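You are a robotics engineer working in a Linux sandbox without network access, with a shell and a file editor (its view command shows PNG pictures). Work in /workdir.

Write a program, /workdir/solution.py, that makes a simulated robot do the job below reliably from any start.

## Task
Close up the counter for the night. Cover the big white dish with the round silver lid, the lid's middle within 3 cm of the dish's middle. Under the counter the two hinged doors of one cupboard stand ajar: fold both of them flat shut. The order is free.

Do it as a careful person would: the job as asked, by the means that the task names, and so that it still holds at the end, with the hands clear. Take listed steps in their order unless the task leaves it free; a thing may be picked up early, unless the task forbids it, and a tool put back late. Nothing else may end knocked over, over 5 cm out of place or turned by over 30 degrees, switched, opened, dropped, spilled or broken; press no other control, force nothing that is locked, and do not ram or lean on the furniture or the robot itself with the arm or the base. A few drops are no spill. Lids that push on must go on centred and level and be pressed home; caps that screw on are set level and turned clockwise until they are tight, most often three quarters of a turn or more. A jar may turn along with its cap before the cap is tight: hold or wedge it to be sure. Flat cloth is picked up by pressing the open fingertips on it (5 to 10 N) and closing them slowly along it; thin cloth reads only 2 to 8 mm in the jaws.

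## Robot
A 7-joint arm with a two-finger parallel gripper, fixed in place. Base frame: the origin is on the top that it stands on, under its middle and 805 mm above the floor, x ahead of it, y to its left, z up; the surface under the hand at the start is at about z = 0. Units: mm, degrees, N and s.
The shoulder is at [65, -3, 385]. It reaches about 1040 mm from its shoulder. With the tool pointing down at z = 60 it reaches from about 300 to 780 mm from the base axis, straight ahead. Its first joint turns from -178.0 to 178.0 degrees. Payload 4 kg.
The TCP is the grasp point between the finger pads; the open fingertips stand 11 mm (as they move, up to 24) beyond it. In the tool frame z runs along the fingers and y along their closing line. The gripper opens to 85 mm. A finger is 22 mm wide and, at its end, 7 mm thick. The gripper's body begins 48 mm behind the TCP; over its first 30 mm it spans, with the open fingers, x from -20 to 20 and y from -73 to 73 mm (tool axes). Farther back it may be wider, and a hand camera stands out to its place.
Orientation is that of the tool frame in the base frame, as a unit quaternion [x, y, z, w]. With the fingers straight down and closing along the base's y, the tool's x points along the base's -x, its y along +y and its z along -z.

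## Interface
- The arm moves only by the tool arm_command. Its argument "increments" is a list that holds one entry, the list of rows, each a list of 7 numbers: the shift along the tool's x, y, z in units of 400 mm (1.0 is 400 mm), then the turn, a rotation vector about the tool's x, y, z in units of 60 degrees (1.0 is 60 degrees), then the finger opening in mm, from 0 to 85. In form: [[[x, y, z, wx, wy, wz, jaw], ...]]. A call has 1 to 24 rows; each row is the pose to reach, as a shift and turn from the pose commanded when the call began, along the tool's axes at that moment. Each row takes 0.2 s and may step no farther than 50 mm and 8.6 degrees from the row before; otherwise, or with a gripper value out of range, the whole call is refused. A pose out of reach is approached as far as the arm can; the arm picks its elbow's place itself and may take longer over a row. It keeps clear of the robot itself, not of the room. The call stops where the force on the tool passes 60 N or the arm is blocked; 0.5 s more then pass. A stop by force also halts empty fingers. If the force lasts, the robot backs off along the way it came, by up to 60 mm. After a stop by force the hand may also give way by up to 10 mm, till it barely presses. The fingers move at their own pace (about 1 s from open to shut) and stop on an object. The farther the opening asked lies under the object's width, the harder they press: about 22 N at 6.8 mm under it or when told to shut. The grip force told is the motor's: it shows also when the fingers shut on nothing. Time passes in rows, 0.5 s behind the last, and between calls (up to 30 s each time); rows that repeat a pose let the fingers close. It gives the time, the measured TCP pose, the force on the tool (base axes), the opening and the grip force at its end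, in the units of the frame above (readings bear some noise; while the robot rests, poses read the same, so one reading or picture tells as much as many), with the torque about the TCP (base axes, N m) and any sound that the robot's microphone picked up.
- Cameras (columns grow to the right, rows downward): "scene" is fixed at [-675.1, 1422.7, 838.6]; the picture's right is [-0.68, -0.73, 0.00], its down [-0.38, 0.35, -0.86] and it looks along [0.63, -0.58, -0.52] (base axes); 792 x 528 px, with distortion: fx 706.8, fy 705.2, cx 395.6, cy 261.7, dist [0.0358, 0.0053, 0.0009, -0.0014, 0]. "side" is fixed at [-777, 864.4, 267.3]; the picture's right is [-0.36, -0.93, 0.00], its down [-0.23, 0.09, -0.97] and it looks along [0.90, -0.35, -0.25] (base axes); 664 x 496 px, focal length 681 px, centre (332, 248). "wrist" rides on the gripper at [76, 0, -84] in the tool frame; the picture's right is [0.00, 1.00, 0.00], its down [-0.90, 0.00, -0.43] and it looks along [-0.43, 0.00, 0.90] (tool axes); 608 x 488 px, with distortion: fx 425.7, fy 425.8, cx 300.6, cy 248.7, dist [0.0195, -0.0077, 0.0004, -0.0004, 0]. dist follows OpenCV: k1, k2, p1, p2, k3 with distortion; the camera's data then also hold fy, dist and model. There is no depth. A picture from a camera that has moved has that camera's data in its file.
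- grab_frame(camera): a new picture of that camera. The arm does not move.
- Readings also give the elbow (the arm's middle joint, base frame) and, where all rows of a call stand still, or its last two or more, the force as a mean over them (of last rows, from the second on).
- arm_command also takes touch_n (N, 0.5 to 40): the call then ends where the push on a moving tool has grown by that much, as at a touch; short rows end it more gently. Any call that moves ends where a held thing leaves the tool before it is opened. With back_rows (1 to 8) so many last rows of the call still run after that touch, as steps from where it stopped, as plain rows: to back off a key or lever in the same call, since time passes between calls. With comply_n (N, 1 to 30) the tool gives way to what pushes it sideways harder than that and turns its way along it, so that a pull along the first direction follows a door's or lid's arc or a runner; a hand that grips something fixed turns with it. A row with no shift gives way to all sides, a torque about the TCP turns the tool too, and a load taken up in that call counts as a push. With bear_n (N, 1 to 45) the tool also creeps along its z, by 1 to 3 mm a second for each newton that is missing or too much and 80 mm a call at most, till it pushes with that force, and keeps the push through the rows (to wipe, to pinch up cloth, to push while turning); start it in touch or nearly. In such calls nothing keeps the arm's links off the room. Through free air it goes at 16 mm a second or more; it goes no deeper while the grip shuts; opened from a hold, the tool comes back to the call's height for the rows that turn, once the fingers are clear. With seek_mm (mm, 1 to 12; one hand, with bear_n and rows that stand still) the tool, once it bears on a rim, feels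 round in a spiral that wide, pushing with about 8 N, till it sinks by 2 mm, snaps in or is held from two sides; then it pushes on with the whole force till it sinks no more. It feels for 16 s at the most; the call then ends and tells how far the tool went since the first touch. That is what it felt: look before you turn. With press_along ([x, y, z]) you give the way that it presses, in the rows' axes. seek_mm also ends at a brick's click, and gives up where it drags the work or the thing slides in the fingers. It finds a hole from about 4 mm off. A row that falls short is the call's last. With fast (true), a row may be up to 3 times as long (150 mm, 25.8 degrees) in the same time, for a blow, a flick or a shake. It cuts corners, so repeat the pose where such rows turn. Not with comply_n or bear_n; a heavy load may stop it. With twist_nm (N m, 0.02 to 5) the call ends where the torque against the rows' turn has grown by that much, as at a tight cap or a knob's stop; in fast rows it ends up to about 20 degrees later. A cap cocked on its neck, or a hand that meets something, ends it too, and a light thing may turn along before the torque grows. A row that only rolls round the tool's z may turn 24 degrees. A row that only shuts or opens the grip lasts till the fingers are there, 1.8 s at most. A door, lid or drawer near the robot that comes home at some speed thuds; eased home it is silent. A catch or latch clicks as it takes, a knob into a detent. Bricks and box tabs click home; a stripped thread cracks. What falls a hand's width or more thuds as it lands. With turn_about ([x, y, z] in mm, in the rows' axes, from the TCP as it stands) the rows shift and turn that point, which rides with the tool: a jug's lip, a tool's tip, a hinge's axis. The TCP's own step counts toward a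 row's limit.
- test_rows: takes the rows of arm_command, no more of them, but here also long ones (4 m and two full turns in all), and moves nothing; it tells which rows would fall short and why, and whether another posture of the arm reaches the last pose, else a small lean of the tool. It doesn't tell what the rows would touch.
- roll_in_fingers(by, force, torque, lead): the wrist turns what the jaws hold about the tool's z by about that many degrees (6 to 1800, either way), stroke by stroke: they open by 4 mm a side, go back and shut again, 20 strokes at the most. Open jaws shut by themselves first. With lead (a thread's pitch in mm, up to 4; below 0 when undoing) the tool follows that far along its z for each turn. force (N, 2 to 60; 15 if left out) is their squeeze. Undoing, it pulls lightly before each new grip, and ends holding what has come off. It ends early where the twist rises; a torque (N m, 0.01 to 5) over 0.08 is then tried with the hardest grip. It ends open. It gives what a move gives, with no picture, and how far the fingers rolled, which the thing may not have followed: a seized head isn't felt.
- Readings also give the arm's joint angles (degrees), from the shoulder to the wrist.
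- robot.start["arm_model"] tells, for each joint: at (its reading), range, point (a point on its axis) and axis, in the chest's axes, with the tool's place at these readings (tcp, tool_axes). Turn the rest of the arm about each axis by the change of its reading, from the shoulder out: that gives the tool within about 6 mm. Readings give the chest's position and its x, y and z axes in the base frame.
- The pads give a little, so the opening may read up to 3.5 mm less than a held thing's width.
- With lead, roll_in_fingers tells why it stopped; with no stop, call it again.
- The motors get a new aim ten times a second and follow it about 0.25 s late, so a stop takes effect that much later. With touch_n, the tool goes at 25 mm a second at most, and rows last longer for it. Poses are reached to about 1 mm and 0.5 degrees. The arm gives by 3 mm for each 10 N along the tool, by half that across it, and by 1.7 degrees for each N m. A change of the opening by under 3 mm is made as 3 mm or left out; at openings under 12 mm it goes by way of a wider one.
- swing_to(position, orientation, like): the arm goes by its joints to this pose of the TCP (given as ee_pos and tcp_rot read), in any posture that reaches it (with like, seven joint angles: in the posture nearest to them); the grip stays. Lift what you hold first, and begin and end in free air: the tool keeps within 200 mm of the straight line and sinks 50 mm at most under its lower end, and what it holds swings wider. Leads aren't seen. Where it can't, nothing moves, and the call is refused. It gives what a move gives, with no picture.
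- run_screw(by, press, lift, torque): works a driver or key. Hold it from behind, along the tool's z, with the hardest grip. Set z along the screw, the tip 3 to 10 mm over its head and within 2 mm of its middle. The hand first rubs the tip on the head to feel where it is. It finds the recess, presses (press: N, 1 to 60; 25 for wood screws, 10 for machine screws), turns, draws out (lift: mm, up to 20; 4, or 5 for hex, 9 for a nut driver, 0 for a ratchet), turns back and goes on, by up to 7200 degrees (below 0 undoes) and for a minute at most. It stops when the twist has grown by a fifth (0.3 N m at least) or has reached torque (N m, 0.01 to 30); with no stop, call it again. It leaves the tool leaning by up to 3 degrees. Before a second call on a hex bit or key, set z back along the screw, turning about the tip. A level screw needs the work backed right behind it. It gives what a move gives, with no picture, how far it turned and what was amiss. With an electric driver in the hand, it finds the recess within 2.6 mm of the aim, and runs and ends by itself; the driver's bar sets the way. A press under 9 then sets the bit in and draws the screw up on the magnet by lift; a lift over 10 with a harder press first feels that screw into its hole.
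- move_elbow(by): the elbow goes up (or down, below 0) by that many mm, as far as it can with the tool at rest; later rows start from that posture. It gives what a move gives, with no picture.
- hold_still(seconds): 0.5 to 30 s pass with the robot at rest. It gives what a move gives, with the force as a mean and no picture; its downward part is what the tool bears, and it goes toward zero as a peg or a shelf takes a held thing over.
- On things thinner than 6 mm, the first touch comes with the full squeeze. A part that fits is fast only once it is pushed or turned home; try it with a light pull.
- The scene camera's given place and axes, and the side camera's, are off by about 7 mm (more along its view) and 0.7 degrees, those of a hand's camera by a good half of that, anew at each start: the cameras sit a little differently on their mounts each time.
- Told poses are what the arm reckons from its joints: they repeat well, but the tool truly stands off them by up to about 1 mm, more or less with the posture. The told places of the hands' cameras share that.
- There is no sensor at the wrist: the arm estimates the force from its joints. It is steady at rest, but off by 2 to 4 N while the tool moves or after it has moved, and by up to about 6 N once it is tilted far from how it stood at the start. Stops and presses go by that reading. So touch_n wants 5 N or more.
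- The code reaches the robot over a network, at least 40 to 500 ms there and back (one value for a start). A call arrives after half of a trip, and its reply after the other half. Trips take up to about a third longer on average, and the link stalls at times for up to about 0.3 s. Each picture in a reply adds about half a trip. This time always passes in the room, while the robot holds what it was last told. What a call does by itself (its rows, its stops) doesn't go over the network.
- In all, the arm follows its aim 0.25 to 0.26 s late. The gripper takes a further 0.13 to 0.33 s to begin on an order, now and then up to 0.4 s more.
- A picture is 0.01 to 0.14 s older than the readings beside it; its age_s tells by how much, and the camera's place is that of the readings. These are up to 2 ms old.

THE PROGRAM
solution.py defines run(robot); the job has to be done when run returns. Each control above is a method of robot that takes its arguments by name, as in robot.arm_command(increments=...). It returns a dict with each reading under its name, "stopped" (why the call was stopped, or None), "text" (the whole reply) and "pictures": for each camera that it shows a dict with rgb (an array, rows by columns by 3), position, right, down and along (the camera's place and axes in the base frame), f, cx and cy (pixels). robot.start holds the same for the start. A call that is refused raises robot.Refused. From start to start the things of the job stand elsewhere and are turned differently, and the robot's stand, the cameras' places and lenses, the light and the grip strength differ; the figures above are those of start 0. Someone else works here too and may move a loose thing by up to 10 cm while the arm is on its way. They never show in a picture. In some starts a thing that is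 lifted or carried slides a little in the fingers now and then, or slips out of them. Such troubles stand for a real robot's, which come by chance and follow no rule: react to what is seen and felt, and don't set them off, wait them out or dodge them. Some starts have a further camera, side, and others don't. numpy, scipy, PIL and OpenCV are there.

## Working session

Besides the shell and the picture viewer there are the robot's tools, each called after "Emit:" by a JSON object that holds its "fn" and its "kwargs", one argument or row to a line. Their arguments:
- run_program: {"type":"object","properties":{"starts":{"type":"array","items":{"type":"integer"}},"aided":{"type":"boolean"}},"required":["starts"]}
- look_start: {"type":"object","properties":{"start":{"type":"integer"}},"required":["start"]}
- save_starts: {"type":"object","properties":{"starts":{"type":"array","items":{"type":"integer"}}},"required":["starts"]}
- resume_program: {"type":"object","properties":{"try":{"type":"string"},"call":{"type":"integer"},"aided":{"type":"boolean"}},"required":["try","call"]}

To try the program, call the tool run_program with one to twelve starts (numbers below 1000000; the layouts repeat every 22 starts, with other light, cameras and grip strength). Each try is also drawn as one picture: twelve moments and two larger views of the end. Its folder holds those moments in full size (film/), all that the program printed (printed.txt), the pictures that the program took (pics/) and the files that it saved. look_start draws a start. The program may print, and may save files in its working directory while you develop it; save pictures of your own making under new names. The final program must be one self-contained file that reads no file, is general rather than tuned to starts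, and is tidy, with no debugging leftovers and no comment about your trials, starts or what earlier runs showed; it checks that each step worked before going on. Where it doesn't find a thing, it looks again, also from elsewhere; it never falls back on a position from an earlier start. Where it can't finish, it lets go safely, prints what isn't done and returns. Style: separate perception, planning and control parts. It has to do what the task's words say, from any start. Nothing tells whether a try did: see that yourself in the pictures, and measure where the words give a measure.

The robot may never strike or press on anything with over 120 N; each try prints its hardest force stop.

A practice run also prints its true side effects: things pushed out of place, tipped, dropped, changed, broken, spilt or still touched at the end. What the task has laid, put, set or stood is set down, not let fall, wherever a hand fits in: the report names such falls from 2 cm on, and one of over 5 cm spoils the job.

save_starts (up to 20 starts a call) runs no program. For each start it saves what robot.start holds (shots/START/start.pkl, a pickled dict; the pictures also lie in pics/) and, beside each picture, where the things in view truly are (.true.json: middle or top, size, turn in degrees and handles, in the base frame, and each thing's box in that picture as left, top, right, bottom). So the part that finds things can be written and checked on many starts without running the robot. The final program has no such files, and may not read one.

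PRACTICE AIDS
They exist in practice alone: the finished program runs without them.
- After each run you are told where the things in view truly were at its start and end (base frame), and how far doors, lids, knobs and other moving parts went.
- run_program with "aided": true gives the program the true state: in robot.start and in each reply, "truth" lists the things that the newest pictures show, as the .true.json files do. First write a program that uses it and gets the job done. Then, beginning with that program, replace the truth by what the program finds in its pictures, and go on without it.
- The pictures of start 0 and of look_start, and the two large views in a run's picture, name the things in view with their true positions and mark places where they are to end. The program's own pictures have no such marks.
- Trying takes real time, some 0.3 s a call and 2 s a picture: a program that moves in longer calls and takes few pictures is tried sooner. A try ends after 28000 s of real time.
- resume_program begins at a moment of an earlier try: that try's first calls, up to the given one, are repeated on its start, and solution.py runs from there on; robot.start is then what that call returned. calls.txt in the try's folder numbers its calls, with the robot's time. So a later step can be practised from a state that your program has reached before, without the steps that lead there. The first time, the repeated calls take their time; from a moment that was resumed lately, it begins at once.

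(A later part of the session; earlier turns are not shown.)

View /workdir/tmp/m_side_0.png

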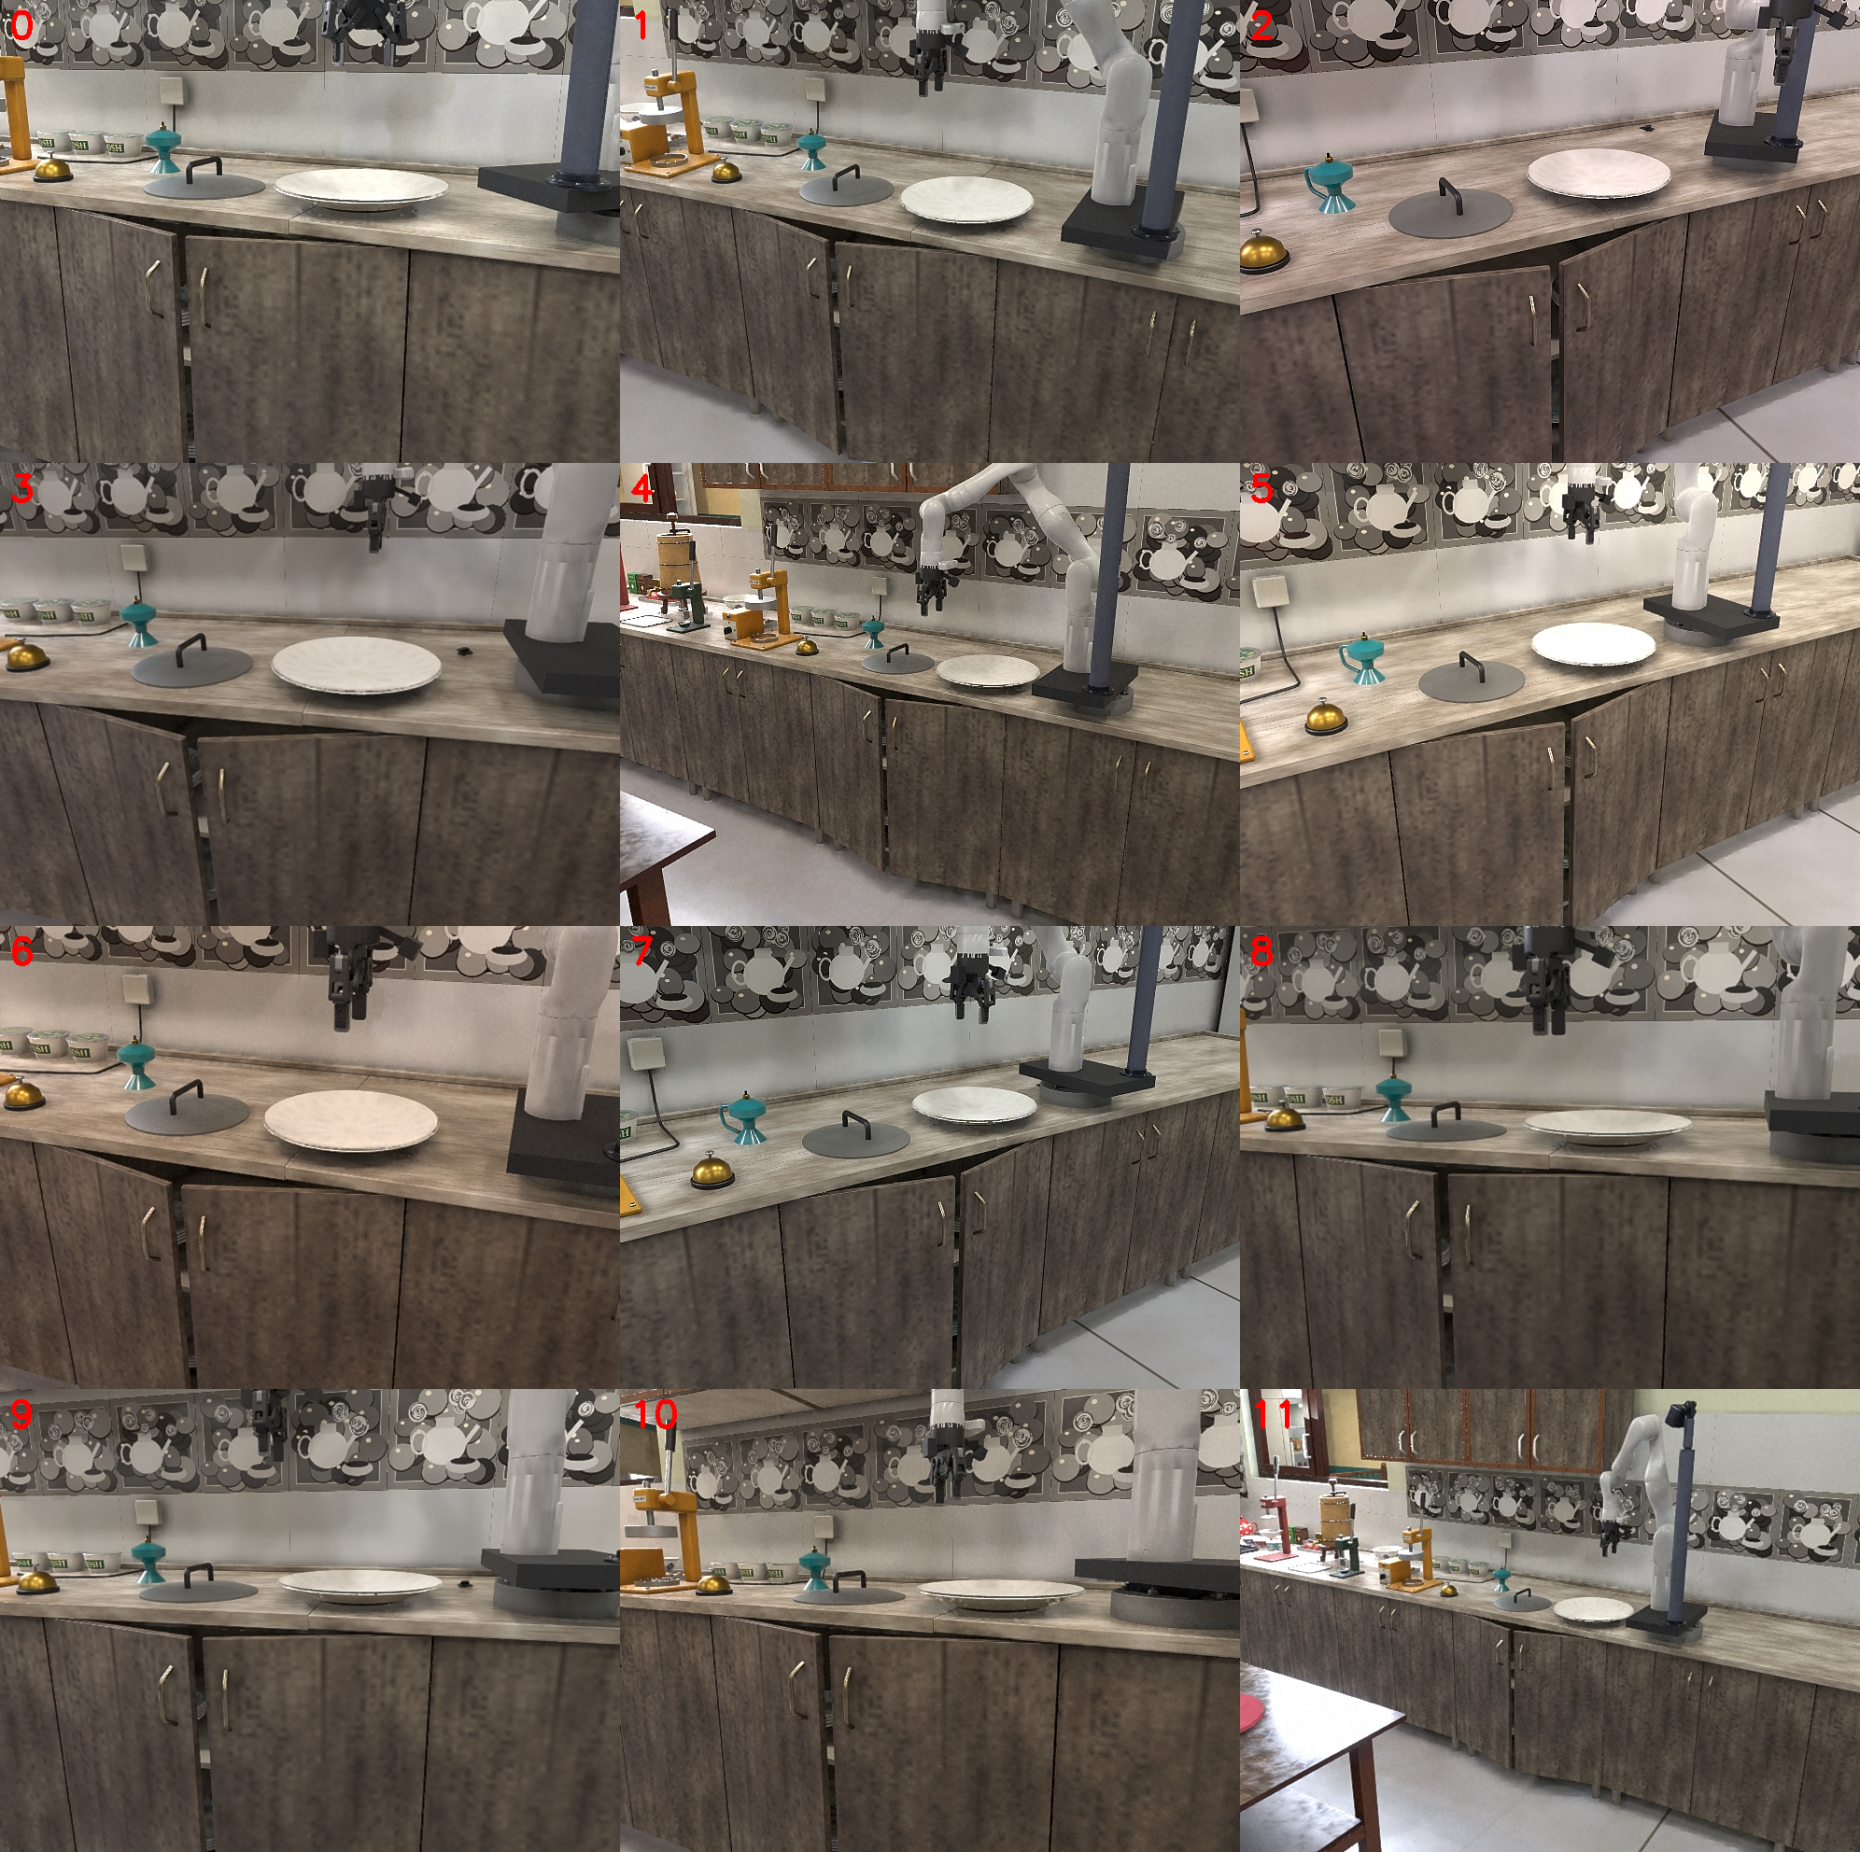

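```bash
cd /workdir; python3 -c "
import pickle
for i in range(0,22):
    s=pickle.load(open(f'shots/{i}/start.pkl','rb'))
    print(i,s['ee_pos'],s['joint angles'],s['elbow'])
"
cat > dev.py <<'E'
import pickle, json, glob, numpy as np, cv2
def load(i): return pickle.load(open(f'/workdir/shots/{i}/start.pkl','rb'))
def truth(i):
    T={}
    for f in glob.glob(f'/workdir/shots/{i}/pics/*.true.json'):
        for t in json.load(open(f))['things']: T[t['name']]=t
    return T
def room(i):
    T=truth(i); a=np.array(T['dish cupboard right door']['pivot']); b=np.array(T['dish cupboard left door']['pivot'])
    u=(b-a)/np.linalg.norm(b-a); v=np.array([-u[1],u[0],0]); o=(a+b)/2; o[2]=0
    return o,u,v
def proj(c,P):
    d=np.asarray(P,float)-c['position']; z=d@c['along']; x=d@c['right']/z; y=d@c['down']/z
    k1,k2,p1,p2,k3=c.get('dist',np.zeros(5)); r2=x*x+y*y; g=1+k1*r2+k2*r2**2+k3*r2**3
    return np.stack([c['cx']+c['f']*(x*g+2*p1*x*y+p2*(r2+2*x*x)), c['cy']+c.get('fy',c['f'])*(y*g+p1*(r2+2*y*y)+2*p2*x*y)],-1)
def ray(c,px):
    x=(px[0]-c['cx'])/c['f']; y=(px[1]-c['cy'])/c.get('fy',c['f'])
    d=c['along']+x*c['right']+y*c['down']; return d/np.linalg.norm(d)
def ortho(c,o,a,b,ra,rb,res=2):
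    A,B=np.meshgrid(np.arange(*ra,res),np.arange(*rb,res))
    P=o+A[...,None]*a+B[...,None]*b
    m=proj(c,P).astype(np.float32)
    return cv2.remap(c['rgb'],m[...,0],m[...,1],cv2.INTER_LINEAR)
def mont(ims, cols, w=None):
    if w: ims=[cv2.resize(im,(w,int(w*ims[0].shape[0]/ims[0].shape[1])),interpolation=cv2.INTER_AREA) for im in ims]
    ims=list(ims)
    while len(ims)%cols: ims.append(np.zeros_like(ims[0]))
    return np.vstack([np.hstack(ims[i:i+cols]) for i in range(0,len(ims),cols)])
E
python3 - <<'E'
from dev import *
# wall cupboard: lower right front corner, picked in the montages
pts={1:((935-620)*792/620,(43)*792/620),3:(316*792/620,(441-413)*792/620),14:((1576-1240)*792/620,81*792/620),20:((1578-1240)*792/620,(872-826)*792/620),22:((945-620)*792/620,(1272-1239)*792/620),9:(376*792/620,(1278-1239)*792/620)}
A=np.zeros((3,3));b=np.zeros(3)
L=[]
for i,px in pts.items():
    if i==1: continue
    c=load(i)['pictures']['scene']; o,u,v=room(i); M=np.array([u,v,[0,0,1]])
    d=M@ray(c,px); p=M@(c['position']-o); Q=np.eye(3)-np.outer(d,d); A+=Q; b+=Q@p; L.append((Q,p))
x=np.linalg.solve(A,b); print(x,[np.linalg.norm(Q@(x-p)).round() for Q,p in L])
ims=[]
for i in [1,4,7,9,6,0]:
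    c=load(i)['pictures']['wrist']; o,u,v=room(i)
    im=ortho(c,o+[0,0,-29],u,-v,(-450,450),(-200,350),1.5).copy()
    for t in load(i) and [truth(i)['dish cupboard right door'],truth(i)['dish cupboard left door']]:
        p=np.array(t['pivot'])-o; s=-np.sign(p@u)
        a=np.array([p@u,0]); e=a+394*np.array([s*np.cos(np.radians(15)),np.sin(np.radians(15))])
        f=lambda q:(int((q[0]+450)/1.5),int((200-q[1])/1.5))
        cv2.line(im,f(a),f(e),(255,0,0),1)
    cv2.line(im,(0,133),(600,133),(0,255,0),1)
    ims.append(im)
cv2.imwrite('tmp/a.png',mont(ims,3)[:,:,::-1])
E
```

```text
0 [238.7, 377.5, 277.2] [58.8, 23.3, -7.8, 103.0, 3.8, 53.9, 111.8] [150.9, 138.9, 771.9]
1 [541.7, -43.0, 306.1] [22.8, 33.4, 45.4, 88.7, -24.9, 68.4, -152.8] [279.9, 84.0, 734.0]
2 [-13.2, 422.7, 302.0] [94.1, 22.7, -7.7, 98.6, 3.5, 58.9, 77.0] [54.0, 162.1, 773.1]
3 [415.5, -197.5, 246.6] [-12.9, 25.1, 22.4, 108.6, -12.5, 48.6, -138.2] [234.9, -46.1, 765.0]
4 [537.5, 77.6, 242.3] [-21.8, 45.0, -53.7, 91.7, 39.3, 64.0, 138.1] [329.9, -115.8, 686.0]
5 [342.3, -155.8, 303.0] [-5.1, 9.8, 27.8, 117.7, -5.7, 53.8, -144.0] [134.0, -13.0, 799.0]
6 [362.9, 234.3, 287.1] [22.6, 19.5, -19.3, 108.0, 7.9, 53.8, 134.4] [189.9, 47.9, 782.1]
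7 [487.4, 88.9, 299.0] [-19.9, 31.7, -48.2, 96.4, 26.0, 63.8, 144.4] [261.0, -81.1, 744.9]
8 [444.4, 331.3, 227.9] [37.1, 37.1, -5.7, 88.8, 4.2, 54.3, 135.9] [265.0, 149.0, 721.0]
9 [540.2, 60.2, 290.0] [-26.8, 43.9, -61.1, 87.8, 39.7, 72.0, 139.9] [313.0, -136.9, 692.0]
10 [273.0, -388.6, 235.1] [-57.9, 29.3, 5.1, 101.9, -3.3, 48.9, -115.5] [165.0, -178.0, 751.0]
11 [357.3, -117.5, 271.4] [10.5, 13.9, 39.1, 121.8, -11.8, 48.0, -144.4] [164.0, 12.1, 792.1]
12 [435.0, -32.4, 219.6] [33.3, 32.2, 54.6, 116.7, -35.1, 49.0, -138.5] [255.1, 118.9, 738.0]
13 [541.6, 45.8, 232.9] [-23.5, 43.8, -49.0, 92.5, 36.7, 60.9, 144.0] [321.0, -122.2, 691.9]
14 [542.7, -27.7, 278.0] [25.0, 35.7, 45.9, 91.4, -27.5, 64.8, -152.5] [289.0, 98.1, 724.0]
15 [545.7, -68.9, 262.6] [21.3, 38.9, 49.2, 91.3, -31.8, 64.7, -144.4] [311.9, 90.1, 709.1]
16 [406.9, 360.2, 268.5] [40.5, 33.5, -8.7, 87.3, 5.6, 59.6, 129.5] [240.0, 146.0, 736.1]
17 [324.5, -190.2, 323.4] [-17.5, 8.1, 21.1, 114.7, -3.5, 57.7, -139.7] [116.8, -24.1, 801.1]
18 [353.9, -128.3, 281.0] [8.3, 12.7, 38.4, 120.7, -10.3, 49.7, -143.8] [156.0, 7.0, 794.1]
19 [536.5, 256.7, 276.3] [17.1, 39.3, -19.9, 76.9, 13.6, 66.1, 141.6] [315.0, 73.0, 712.0]
20 [285.4, 406.7, 235.8] [56.5, 32.0, -6.4, 97.1, 4.3, 51.2, 115.3] [187.0, 182.1, 742.0]
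21 [541.3, -47.1, 280.8] [22.1, 35.2, 45.0, 91.1, -26.7, 64.9, -150.8] [291.0, 86.1, 726.1]
[-201.35943622 -310.55997949  575.75766468] [np.float64(12.0), np.float64(5.0), np.float64(9.0), np.float64(9.0), np.float64(6.0)]
```

View /workdir/tmp/a.png

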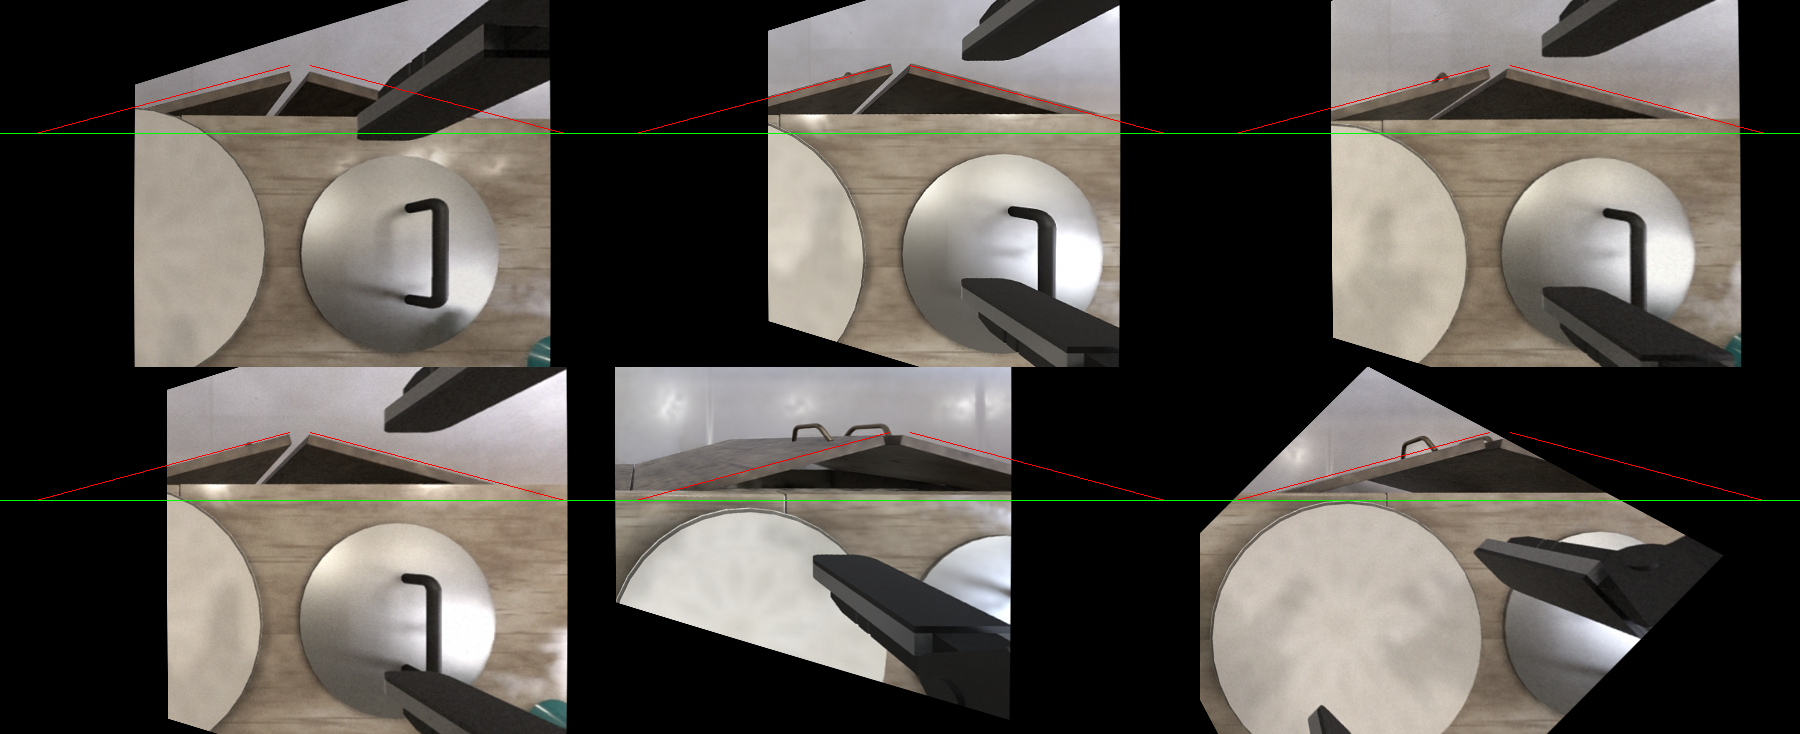

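```bash
cd /workdir; cat > solution.py <<'E'
import numpy as np
from scipy.spatial.transform import Rotation as Rot
UP=np.array([0,0,1.])
def unit(v): v=np.asarray(v,float); return v/np.linalg.norm(v)
def frame(z,x):
    z=unit(z); x=unit(x-z*(x@z)); return np.column_stack([x,np.cross(z,x),z])
class Arm:
    def __init__(s,robot): s.r=robot; s.last=robot.start; s.jaw=85.
    @property
    def p(s): return np.array(s.last['ee_pos'],float)
    @property
    def R(s): return Rot.from_quat(s.last['tcp_rot']).as_matrix()
    def log(s,tag):
        l=s.last
        print(tag,'t',l['time'],l['ee_pos'],'F',l['force'],'T',l['wrist_torque'],'gap',l['finger_gap'],l['gripper_force'],'q',l['joint angles'],'el',l['elbow'],'stop',l['stopped'],[ (k,l[k]) for k in l if 'sound' in k], list(l.get('pictures',{})))
    def move(s,p,R=None,jaw=None,step=35,turn=7,hold=0,tag='',**kw):
        if jaw is not None: s.jaw=jaw
        R=s.R if R is None else R
        while True:
            d=s.R.T@(np.asarray(p)-s.p); w=Rot.from_matrix(s.R.T@R).as_rotvec(degrees=True)
            n=max(1,int(np.ceil(max(np.linalg.norm(d)/step,np.linalg.norm(w)/turn))))
            fr=[(i+1)/n for i in range(n)]+[1]*hold
            rows=[[*(d*f/400),*(w*f/60),s.jaw] for f in fr[:24]]
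            s.last=s.r.arm_command(increments=[[list(map(float,r)) for r in rows]],**kw)
            s.log(tag)
            if n<=24 or s.last['stopped']: return s.last
    def look(s,cam='wrist'):
        r=s.r.grab_frame(camera=cam); return r
def run(robot):
    T={t['name']:t for t in robot.start['truth']}
    a=np.array(T['dish cupboard right door']['pivot']); b=np.array(T['dish cupboard left door']['pivot'])
    u=unit(b-a); v=np.cross(UP,u); o=(a+b)/2; o[2]=0
    dish=np.array(T['serving dish']['centre'])*[1,1,0]; lid=np.array(T['soup pot lid']['centre'])*[1,1,0]
    A=Arm(robot)
    down=frame(-UP,v)
    p=dish+90*v+300*UP
    h=np.degrees(np.arctan2(p[1],p[0]-60))
    A.last=robot.swing_to(position=p.tolist(),orientation=Rot.from_matrix(down).as_quat().tolist(),like=[h,15,0,110,0,55,90]); A.log('swing')
    print(A.last['text'])
    print(A.look()['text'])
    A.move(o-30*v+300*UP-40*u,frame(-UP+0.1*u+0.27*v,v),tag='doorview')
    print(A.last['text'])
    for sgn,hinge in((-1,a),(1,b)):
        R=frame(-UP-v+(0.3 if sgn<0 else 0.8)*u,v); z=R[:,2]
        tip=o+sgn*100*u-75*UP
        A.move(tip+190*v+200*UP-24*z,R,jaw=0,tag='above')
        A.move(tip+130*v-24*z,tag='front')
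        A.move(tip+15*v-24*z,step=8,touch_n=25,tag='push'); print(A.last['text'])
        for k in range(8):
            A.move(A.p-4*v,step=2,hold=3,tag='creep'); print([(t['name'],t['now']) for t in A.last['truth'] if 'now' in t])
            if np.linalg.norm(A.last['force'])>30: break
        print(A.last['text'])
        A.move(tip+160*v-24*z,tag='back')
        A.move(tip+190*v+200*UP-24*z,tag='up')
    A.move(o-30*v+300*UP-40*u,frame(-UP+0.1*u+0.27*v,v),jaw=85,tag='doorview')
    r=np.linalg.norm(lid-[60,0,0]); t=np.arcsin(np.clip((r-660)/310,0,1)); print('tilt',np.degrees(t))
    R=frame(-UP*np.cos(t)+u*np.sin(t),v); z=R[:,2]
    A.move(lid+60*UP-220*z+60*v,R,tag='lidview')
    T.update({t['name']:t for t in A.last['truth']}); print(T['soup pot lid'])
    lid=np.array(T['soup pot lid']['centre'])*[1,1,0]
    A.move(lid+60*UP-100*z,R,jaw=50,tag='pre')
    A.move(lid+60*UP,step=10,touch_n=12,tag='down')
    A.move(A.p,jaw=0,hold=3,tag='grip')
    A.move(lid+125*UP,step=10,hold=3,tag='lift'); print(A.last['truth'])
    T.update({t['name']:t for t in A.last['truth']}); dish=np.array(T['serving dish']['centre'])*[1,1,0]
    A.move(dish+125*UP,step=20,hold=3,tag='carry'); print(A.last['truth'])
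    A.move(dish+70*UP,step=3,touch_n=8,tag='set'); print(A.last['truth'])
    A.move(A.p,jaw=50,hold=3,tag='open')
    A.move(A.p-100*z,tag='leave')
    A.move(dish+90*v+300*UP,down,jaw=85,tag='check')
E
```

```text
(no output)
```

Emit:
{"fn": "run_program", "kwargs": {
  "starts": [12],
  "aided": true
}}

```text
start 12: the program ran to its end; ended at 100 s after 43 calls; force stops 0; side effects: none; picture: runs/003_start12/film.png
truly, at the start (base frame, mm): soup pot lid middle [850.0, -30.0, 34.0], turned 90.0 degrees; serving dish middle [480.0, -25.0, 20.0], turned 79.0 degrees; dish cupboard right door middle [526.0, 186.0, -367.0], turned to 15.0 degrees (shut 0.0, open 100.0); dish cupboard left door middle [934.0, 187.0, -367.0], turned to 15.0 degrees (shut 0.0, open 100.0); steel scourer middle [76.0, -141.0, 7.0], turned 91.0 degrees
truly, at the end (base frame, mm): soup pot lid middle [482.0, -26.0, 61.0], turned 90.0 degrees; serving dish middle [480.0, -25.0, 20.0], turned 79.0 degrees; dish cupboard right door middle [531.0, 135.0, -367.0], turned to -0.0 degrees (shut 0.0, open 100.0); dish cupboard left door middle [934.0, 187.0, -367.0], turned to 15.0 degrees (shut 0.0, open 100.0)
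truly, parts that move: dish cupboard right door turns from 0 (shut) to 100 (open) degrees: 15 at the start, -0 to 15 on the way, -0 at the end; dish cupboard left door turns from 0 (shut) to 100 (open) degrees: 15 at the start, 15 to 15 on the way, 15 at the end; order bell knob slides from 0 (shut) to 6 (open) mm: -0 at the start, -0 to -0 on the way, -0 at the end
0, 1.0], 'pivot': [334.0, 143.0, -705.0], 'now': -0.0, 'shut_open': [0.0, 100.0]}, {'name': 'dish cupboard left door', 'centre': [934.0, 187.0, -367.0], 'handles': [[790.0, 264.0, -145.0]], 'moves': 'turns', 'axis': [0.0, 0.0, -1.0], 'pivot': [1126.0, 143.0, -705.0], 'now': 15.0, 'shut_open': [0.0, 100.0]}, {'name': 'steel scourer', 'centre': [76.0, -141.0, 7.0], 'size': [65.0, 40.0, 20.0], 'yaw': 91.0, 'tilt': 12, 'foot_top_z': [-8.0, 22.0]}, {'name': 'plate', 'centre': [480.0, -59.0, -314.0], 'size': [200.0, 190.0, 29.0], 'yaw': -42.0, 'tilt': 0, 'foot_top_z': [-328.0, -299.0]}]
set t 95.1 [480.6, -25.5, 87.5] F [-1.2, -1.8, -3.2] T [0.38, -0.05, 0.16] gap 13.6 37.8 q [44.9, 103.2, 100.6, 138.1, -117.4, 105.7, 174.4] el [358.0, 278.9, 282.1] stop stopped in row 15: the force on the tool changed by as much as was asked; the commanded pose now lies on the row's line, as far along as the tool got [] []
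[{'name': 'soup pot lid', 'centre': [482.0, -25.0, 61.0], 'size': [270.0, 270.0, 69.0], 'yaw': 90.0, 'tilt': 0, 'foot_top_z': [26.0, 97.0], 'handles': [[482.0, -25.0, 86.0]]}, {'name': 'serving dish', 'centre': [480.0, -25.0, 20.0], 'size': [350.0, 333.0, 41.0], 'yaw': 79.0, 'tilt': 0, 'foot_top_z': [0.0, 41.0]}, {'name': 'dish cupboard right door', 'centre': [531.0, 135.0, -367.0], 'handles': [[690.0, 173.0, -145.0]], 'moves': 'turns', 'axis': [0.0, 0.0, 1.0], 'pivot': [334.0, 143.0, -705.0], 'now': -0.0, 'shut_open': [0.0, 100.0]}, {'name': 'dish cupboard left door', 'centre': [934.0, 187.0, -367.0], 'handles': [[790.0, 264.0, -145.0]], 'moves': 'turns', 'axis': [0.0, 0.0, -1.0], 'pivot': [1126.0, 143.0, -705.0], 'now': 15.0, 'shut_open': [0.0, 100.0]}, {'name': 'plate', 'centre': [480.0, -59.0, -314.0], 'size': [200.0, 190.0, 29.0], 'yaw': -42.0, 'tilt': 0, 'foot_top_z': [-328.0, -299.0]}, {'name': 'steel scourer', 'centre': [76.0, -141.0, 7.0], 'size': [65.0, 40.0, 20.0], 'yaw': 91.0, 'tilt': 12, 'foot_top_z': [-8.0, 22.0]}]
open t 97.2 [480.6, -25.5, 87.4] F [-1.3, -1.8, -1.1] T [0.3, -0.1, 0.17] gap 50.4 0.0 q [44.9, 103.2, 100.6, 138.1, -117.4, 105.7, 174.4] el [358.0, 278.9, 282.1] stop None [] []
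leave t 98.2 [462.7, -24.0, 126.7] F [0.8, -0.6, 0.4] T [0.15, 0.13, -0.02] gap 50.4 0.1 q [41.6, 105.0, 114.4, 141.2, -108.7, 117.4, 175.5] el [372.1, 258.0, 271.0] stop None [] []
check t 100.1 [480.2, 64.4, 300.9] F [1.3, 0.4, 0.1] T [0.06, 0.18, -0.03] gap 85.2 0.1 q [56.0, 63.0, 105.5, 101.3, -60.1, 98.3, 141.0] el [281.9, 306.3, 570.1] stop None [] []
```

```bash
cd /workdir/runs/003_start12; ls . pics | head -40; grep -v "^\[{'name" printed.txt | cut -c1-260 | head -150
```

```text
.:
calls.txt
film
film.png
pics
printed.txt
solution.py

pics:
000_scene.json
000_scene.png
000_side.json
000_side.png
000_wrist.json
000_wrist.png
003_wrist.json
003_wrist.png
swing t 12.0 [480.2, 64.7, 300.2] F [1.4, 0.4, -0.5] T [0.03, 0.18, 0.06] gap 85.2 0.0 q [13.8, 22.1, 7.2, 99.7, -3.3, 58.7, 84.5] el [216.0, 33.1, 774.1] stop None [] []
time: 12.0
ee_pos: [480.2, 64.7, 300.2]
tcp_rot: [0.708, 0.706, -0.001, -0.002]
force: [1.4, 0.4, -0.5]
wrist_torque: [0.03, 0.18, 0.06]
finger_gap: 85.2
gripper_force: 0.0
joint angles: [13.8, 22.1, 7.2, 99.7, -3.3, 58.7, 84.5]
elbow: [216.0, 33.1, 774.1]
chest position: [-0.0, 0.1, 384.7]
chest axes: [[1.0, 0.0, 0.0], [0.0, 1.0, 0.0], [0.0, 0.0, 1.0]]
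taken
doorview t 14.0 [690.1, 114.5, 300.1] F [-1.2, -0.2, -0.7] T [0.09, -0.13, -0.01] gap 85.2 0.1 q [4.1, 45.3, 1.8, 60.0, -16.9, 69.3, 93.5] el [359.0, 16.1, 681.0] stop None [] []
time: 14.0
ee_pos: [690.1, 114.5, 300.1]
tcp_rot: [0.694, 0.707, 0.125, -0.057]
force: [-1.2, -0.2, -0.7]
wrist_torque: [0.09, -0.13, -0.01]
finger_gap: 85.2
gripper_force: 0.1
joint angles: [4.1, 45.3, 1.8, 60.0, -16.9, 69.3, 93.5]
elbow: [359.0, 16.1, 681.0]
joints allow a turn about the tool's z of: [290.0, -110.0]
chest position: [-0.0, 0.1, 384.7]
chest axes: [[1.0, 0.0, 0.0], [0.0, 1.0, 0.0], [0.0, 0.0, 1.0]]
above t 17.1 [629.0, 335.5, 151.0] F [2.0, -1.7, 2.0] T [0.19, 0.28, -0.12] gap 0.0 27.4 q [47.5, 88.8, 30.3, 3.2, 8.8, 107.2, 43.1] el [349.1, 306.0, 389.8] stop None [] []
front t 19.3 [624.5, 289.4, -58.7] F [1.5, -2.4, 2.1] T [0.24, 0.21, 0.05] gap 0.0 27.3 q [47.1, 102.0, 28.2, 12.6, 8.8, 87.2, 33.6] el [344.0, 297.0, 294.0] stop None [] []
push t 24.4 [625.9, 174.8, -57.3] F [1.2, -1.8, 1.7] T [0.08, 0.26, -0.02] gap 0.0 27.2 q [48.5, 89.0, 29.9, 53.6, 9.9, 57.8, 34.2] el [343.1, 310.9, 389.0] stop None [] []
time: 24.4
ee_pos: [625.9, 174.8, -57.3]
tcp_rot: [0.695, 0.62, -0.144, 0.335]
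force: [1.2, -1.8, 1.7]
wrist_torque: [0.08, 0.26, -0.02]
finger_gap: 0.0
gripper_force: 27.2
joint angles: [48.5, 89.0, 29.9, 53.6, 9.9, 57.8, 34.2]
elbow: [343.1, 310.9, 389.0]
joints allow a turn about the tool's z of: [240.0, -160.0]
chest position: [-0.0, 0.1, 384.7]
chest axes: [[1.0, 0.0, 0.0], [0.0, 1.0, 0.0], [0.0, 0.0, 1.0]]
heard: click
creep t 26.0 [625.9, 171.2, -57.6] F [1.2, -0.3, 1.7] T [-0.01, 0.22, -0.11] gap 0.0 27.8 q [48.4, 88.8, 29.9, 54.3, 10.0, 57.2, 34.2] el [343.9, 311.0, 389.9] stop None [] []
[('dish cupboard right door', -0.0), ('dish cupboard left door', 15.0)]
creep t 27.5 [625.4, 166.9, -58.2] F [1.6, -0.5, 1.7] T [0.14, 0.28, -0.18] gap 0.0 27.3 q [48.3, 88.6, 30.0, 55.1, 10.1, 56.4, 34.2] el [344.1, 309.9, 392.0] stop None [] []
[('dish cupboard right door', -0.0), ('dish cupboard left door', 15.0)]
creep t 29.1 [625.5, 166.8, -58.1] F [0.7, 3.9, 0.0] T [0.16, 0.26, -0.1] gap 0.0 27.3 q [48.3, 88.3, 29.9, 55.9, 10.2, 55.6, 34.3] el [344.0, 310.1, 394.2] stop None [] []
[('dish cupboard right door', -0.0), ('dish cupboard left door', 15.0)]
creep t 30.6 [625.4, 166.7, -58.0] F [1.6, 8.1, 1.4] T [0.19, 0.25, -0.06] gap 0.0 27.7 q [48.4, 87.9, 29.8, 56.7, 10.3, 54.7, 34.3] el [343.8, 310.0, 397.1] stop None [] []
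[('dish cupboard right door', -0.0), ('dish cupboard left door', 15.0)]
creep t 32.2 [625.3, 166.6, -57.9] F [1.2, 10.7, 1.1] T [0.23, 0.23, -0.05] gap 0.0 28.2 q [48.4, 87.7, 29.7, 57.2, 10.3, 54.1, 34.4] el [343.9, 310.0, 398.9] stop None [] []
[('dish cupboard right door', -0.0), ('dish cupboard left door', 15.0)]
creep t 33.8 [625.2, 166.6, -57.8] F [0.1, 14.8, 1.2] T [0.22, 0.29, -0.04] gap 0.0 27.4 q [48.4, 87.4, 29.6, 57.8, 10.3, 53.4, 34.5] el [343.9, 310.0, 400.9] stop None [] []
[('dish cupboard right door', -0.0), ('dish cupboard left door', 15.0)]
creep t 35.5 [625.4, 166.4, -57.4] F [-0.2, 18.8, 1.2] T [0.28, 0.2, -0.02] gap 0.0 28.0 q [48.4, 87.1, 29.5, 58.5, 10.4, 52.7, 34.6] el [344.1, 310.0, 403.0] stop None [] []
[('dish cupboard right door', -0.0), ('dish cupboard left door', 15.0)]
creep t 37.3 [625.3, 166.3, -57.3] F [-1.1, 22.7, 1.3] T [0.4, 0.3, -0.06] gap 0.0 27.7 q [48.3, 86.8, 29.4, 59.1, 10.4, 52.0, 34.6] el [344.1, 310.0, 405.0] stop None [] []
[('dish cupboard right door', -0.0), ('dish cupboard left door', 15.0)]
time: 37.3
ee_pos: [625.3, 166.3, -57.3]
tcp_rot: [0.694, 0.629, -0.129, 0.325]
force: [-1.1, 22.7, 1.3]
mean force: [-1.14, 22.64, 1.35]
wrist_torque: [0.4, 0.3, -0.06]
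finger_gap: 0.0
gripper_force: 27.7
joint angles: [48.3, 86.8, 29.4, 59.1, 10.4, 52.0, 34.6]
elbow: [344.1, 310.0, 405.0]
joints allow a turn about the tool's z of: [240.0, -160.0]
chest position: [-0.0, 0.1, 384.7]
chest axes: [[1.0, 0.0, -0.0001], [0.0, 1.0, 0.0001], [0.0001, -0.0001, 1.0]]
back t 40.3 [626.3, 294.9, -63.6] F [1.9, -1.8, 0.7] T [0.0, 0.2, -0.09] gap 0.0 27.3 q [45.5, 106.1, 41.7, 2.3, -4.2, 92.8, 34.5] el [347.1, 283.0, 264.0] stop None [] []
up t 43.6 [626.4, 339.2, 101.4] F [1.9, -1.9, 0.9] T [0.03, 0.3, -0.14] gap 0.0 27.9 q [48.5, 93.3, 71.7, 1.6, -33.0, 105.7, 41.0] el [344.9, 308.0, 355.1] stop None [] []
above t 45.0 [635.5, 337.9, 104.1] F [0.9, -2.9, 1.7] T [0.28, 0.26, -0.02] gap 0.0 26.9 q [48.1, 93.0, 71.8, 1.6, -32.7, 104.6, 40.7] el [347.9, 305.9, 357.1] stop None [] []
front t 46.5 [641.6, 334.3, 97.5] F [2.2, -1.9, 2.5] T [0.2, 0.4, -0.03] gap 0.0 27.5 q [47.6, 93.5, 71.9, 1.6, -32.8, 103.5, 40.8] el [349.9, 303.0, 353.0] stop None [] []
push t 49.4 [669.7, 305.8, 71.4] F [2.3, -2.3, 1.8] T [0.18, 0.46, -0.15] gap 0.0 27.6 q [44.9, 95.6, 80.8, 2.1, -41.1, 99.6, 42.1] el [364.1, 288.1, 338.0] stop None [] []
push t 51.2 [683.1, 291.4, 58.7] F [0.2, -2.8, 1.6] T [0.24, 0.16, 0.14] gap 0.0 27.2 q [43.2, 96.5, 80.8, 1.7, -41.0, 97.7, 42.5] el [372.0, 278.3, 330.8] stop None [] []
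push t 53.1 [696.3, 276.9, 45.4] F [2.2, -4.0, 1.6] T [0.43, 0.3, -0.01] gap 0.0 27.3 q [41.8, 97.5, 81.9, 2.1, -41.9, 95.4, 43.3] el [376.8, 270.1, 323.1] stop None [] []
push t 54.5 [704.7, 266.9, 36.7] F [0.9, -1.6, 1.5] T [0.03, 0.3, -0.01] gap 0.0 27.5 q [40.6, 98.2, 82.0, 1.7, -41.8, 94.1, 43.4] el [383.2, 261.9, 317.9] stop None [] []
time: 54.5
ee_pos: [704.7, 266.9, 36.7]
tcp_rot: [0.693, 0.625, -0.116, 0.341]
force: [0.9, -1.6, 1.5]
wrist_torque: [0.03, 0.3, -0.01]
finger_gap: 0.0
gripper_force: 27.5
joint angles: [40.6, 98.2, 82.0, 1.7, -41.8, 94.1, 43.4]
elbow: [383.2, 261.9, 317.9]
out of reach, approached as far as the arm can: row 3 (row 3: joint 4 at its end (1 is at the shoulder); short by 9.0 mm and 0.0 degrees)
joints allow a turn about the tool's z of: [220.0, -130.0]
chest position: [-0.0, 0.1, 384.7]
chest axes: [[1.0, 0.0, 0.0], [0.0, 1.0, 0.0], [0.0, 0.0, 1.0]]
creep t 56.1 [704.5, 262.9, 37.3] F [0.9, -1.4, 0.7] T [0.0, 0.25, -0.04] gap 0.0 27.4 q [44.3, 97.5, 79.7, 11.1, -39.9, 89.9, 47.1] el [365.1, 282.8, 323.9] stop None [] []
[('dish cupboard right door', -0.0), ('dish cupboard left door', 15.0)]
creep t 57.8 [705.5, 259.1, 36.6] F [0.5, -0.8, 0.9] T [-0.03, 0.09, -0.03] gap 0.0 27.2 q [45.4, 97.3, 79.5, 14.2, -39.9, 88.2, 48.4] el [359.9, 289.1, 325.0] stop None [] []
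[('dish cupboard right door', -0.0), ('dish cupboard left door', 15.0)]
creep t 59.4 [705.1, 255.7, 37.1] F [0.7, -0.6, 1.1] T [0.04, 0.1, -0.05] gap 0.0 27.1 q [46.5, 97.1, 79.4, 17.4, -39.9, 86.7, 49.7] el [354.0, 295.0, 326.9] stop None [] []
[('dish cupboard right door', -0.0), ('dish cupboard left door', 15.0)]
creep t 60.9 [705.2, 251.8, 36.7] F [0.8, -1.4, 1.2] T [0.03, 0.21, -0.04] gap 0.0 27.0 q [47.3, 96.9, 79.2, 19.7, -39.9, 85.4, 50.7] el [351.0, 299.2, 328.0] stop None [] []
[('dish cupboard right door', -0.0), ('dish cupboard left door', 15.0)]
creep t 62.5 [705.2, 247.1, 36.6] F [1.0, -1.5, 1.3] T [0.11, 0.14, -0.03] gap 0.0 27.2 q [48.1, 96.8, 79.0, 22.4, -39.9, 84.0, 51.9] el [345.9, 303.2, 328.7] stop None [] []
[('dish cupboard right door', -0.0), ('dish cupboard left door', 15.0)]
creep t 64.0 [705.3, 243.3, 37.2] F [1.6, -1.4, 1.8] T [0.11, 0.22, -0.14] gap 0.0 26.8 q [48.7, 96.6, 78.8, 24.4, -39.9, 83.0, 52.8] el [342.8, 307.0, 331.1] stop None [] []
[('dish cupboard right door', -0.0), ('dish cupboard left door', 15.0)]
creep t 65.6 [705.4, 239.0, 36.4] F [1.4, -2.2, 1.6] T [0.17, 0.36, -0.19] gap 0.0 27.7 q [49.1, 96.5, 78.6, 26.1, -39.9, 82.0, 53.6] el [341.1, 309.1, 331.0] stop None [] []
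[('dish cupboard right door', -0.0), ('dish cupboard left door', 15.0)]
creep t 67.2 [705.5, 235.8, 37.3] F [1.1, -2.0, 1.5] T [0.07, 0.26, -0.1] gap 0.0 27.3 q [49.6, 96.3, 78.5, 27.7, -39.8, 81.1, 54.3] el [339.1, 311.0, 332.1] stop None [] []
[('dish cupboard right door', -0.0), ('dish cupboard left door', 15.0)]
time: 67.2
ee_pos: [705.5, 235.8, 37.3]
tcp_rot: [0.693, 0.624, -0.116, 0.341]
force: [1.1, -2.0, 1.5]
mean force: [1.21, -2.15, 1.5]
wrist_torque: [0.07, 0.26, -0.1]
finger_gap: 0.0
gripper_force: 27.3
joint angles: [49.6, 96.3, 78.5, 27.7, -39.8, 81.1, 54.3]
elbow: [339.1, 311.0, 332.1]
joints allow a turn about the tool's z of: [230.0, -120.0]
chest position: [-0.0, 0.1, 384.7]
chest axes: [[1.0, 0.0, 0.0], [0.0, 1.0, 0.0], [0.0, 0.0, 1.0]]
back t 68.5 [719.8, 246.0, 23.3] F [1.1, -1.8, 2.8] T [0.31, 0.24, -0.09] gap 0.0 27.6 q [38.8, 99.2, 80.6, 2.1, -40.0, 91.6, 44.4] el [390.1, 250.9, 311.0] stop None [] []
up t 69.6 [721.1, 247.3, 25.7] F [0.6, -1.6, 2.3] T [0.29, 0.19, -0.09] gap 0.0 27.2 q [38.7, 99.1, 80.6, 1.7, -40.0, 91.6, 44.4] el [390.1, 251.0, 312.0] stop None [] []
doorview t 73.5 [690.7, 113.4, 299.0] F [-0.3, 2.5, -1.0] T [-0.15, -0.01, 0.03] gap 85.2 0.0 q [25.9, 52.6, 55.3, 61.9, -57.3, 83.8, 113.6] el [367.1, 139.9, 636.2] stop None [] []
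tilt 24.90984493808933
lidview t 75.6 [757.4, 29.1, 260.0] F [2.1, -0.4, -0.7] T [0.0, 0.32, 0.0] gap 85.2 0.1 q [31.0, 54.6, 60.1, 75.5, -61.6, 54.8, 125.4] el [361.1, 170.9, 623.9] stop None [] []
{'name': 'soup pot lid', 'centre': [850.0, -30.0, 34.0], 'size': [270.0, 270.0, 69.0], 'yaw': 90.0, 'tilt': 0, 'foot_top_z': [0.0, 69.0], 'handles': [[850.0, -30.0, 59.0]]}
pre t 76.9 [809.1, -29.7, 150.6] F [-0.2, -0.7, 0.0] T [0.06, -0.1, 0.07] gap 50.4 0.1 q [19.6, 66.8, 53.3, 66.8, -69.0, 49.4, 131.2] el [429.0, 123.1, 546.2] stop None [] []
down t 81.6 [849.8, -29.7, 59.7] F [-0.2, -0.1, -0.7] T [-0.01, 0.07, 0.03] gap 50.4 0.1 q [15.2, 78.5, 51.1, 53.7, -70.9, 46.4, 126.1] el [461.0, 101.0, 464.0] stop None [] []
grip t 83.8 [850.0, -29.6, 60.2] F [-0.2, 0.4, -1.2] T [-0.28, 0.02, -0.02] gap 13.6 38.1 q [15.2, 78.4, 51.1, 53.7, -70.9, 46.4, 126.1] el [461.0, 101.0, 464.0] stop None [] []
lift t 86.3 [849.7, -30.3, 125.2] F [-0.2, -1.3, -3.6] T [0.2, -0.16, 0.0] gap 13.6 37.7 q [16.0, 73.2, 53.9, 54.2, -68.0, 51.5, 124.0] el [451.2, 104.0, 501.1] stop None [] []
carry t 91.4 [479.9, -24.0, 124.1] F [1.3, 0.0, -3.0] T [0.07, 0.15, 0.0] gap 13.6 38.2 q [43.5, 100.0, 108.1, 138.0, -109.8, 109.2, 175.3] el [368.9, 274.1, 306.0] stop None [] []
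set t 95.1 [480.6, -25.5, 87.5] F [-1.2, -1.8, -3.2] T [0.38, -0.05, 0.16] gap 13.6 37.8 q [44.9, 103.2, 100.6, 138.1, -117.4, 105.7, 174.4] el [358.0, 278.9, 282.1] stop stopped in row 15: the force on the tool changed by as much as was asked; the commanded p
open t 97.2 [480.6, -25.5, 87.4] F [-1.3, -1.8, -1.1] T [0.3, -0.1, 0.17] gap 50.4 0.0 q [44.9, 103.2, 100.6, 138.1, -117.4, 105.7, 174.4] el [358.0, 278.9, 282.1] stop None [] []
leave t 98.2 [462.7, -24.0, 126.7] F [0.8, -0.6, 0.4] T [0.15, 0.13, -0.02] gap 50.4 0.1 q [41.6, 105.0, 114.4, 141.2, -108.7, 117.4, 175.5] el [372.1, 258.0, 271.0] stop None [] []
check t 100.1 [480.2, 64.4, 300.9] F [1.3, 0.4, 0.1] T [0.06, 0.18, -0.03] gap 85.2 0.1 q [56.0, 63.0, 105.5, 101.3, -60.1, 98.3, 141.0] el [281.9, 306.3, 570.1] stop None [] []
```

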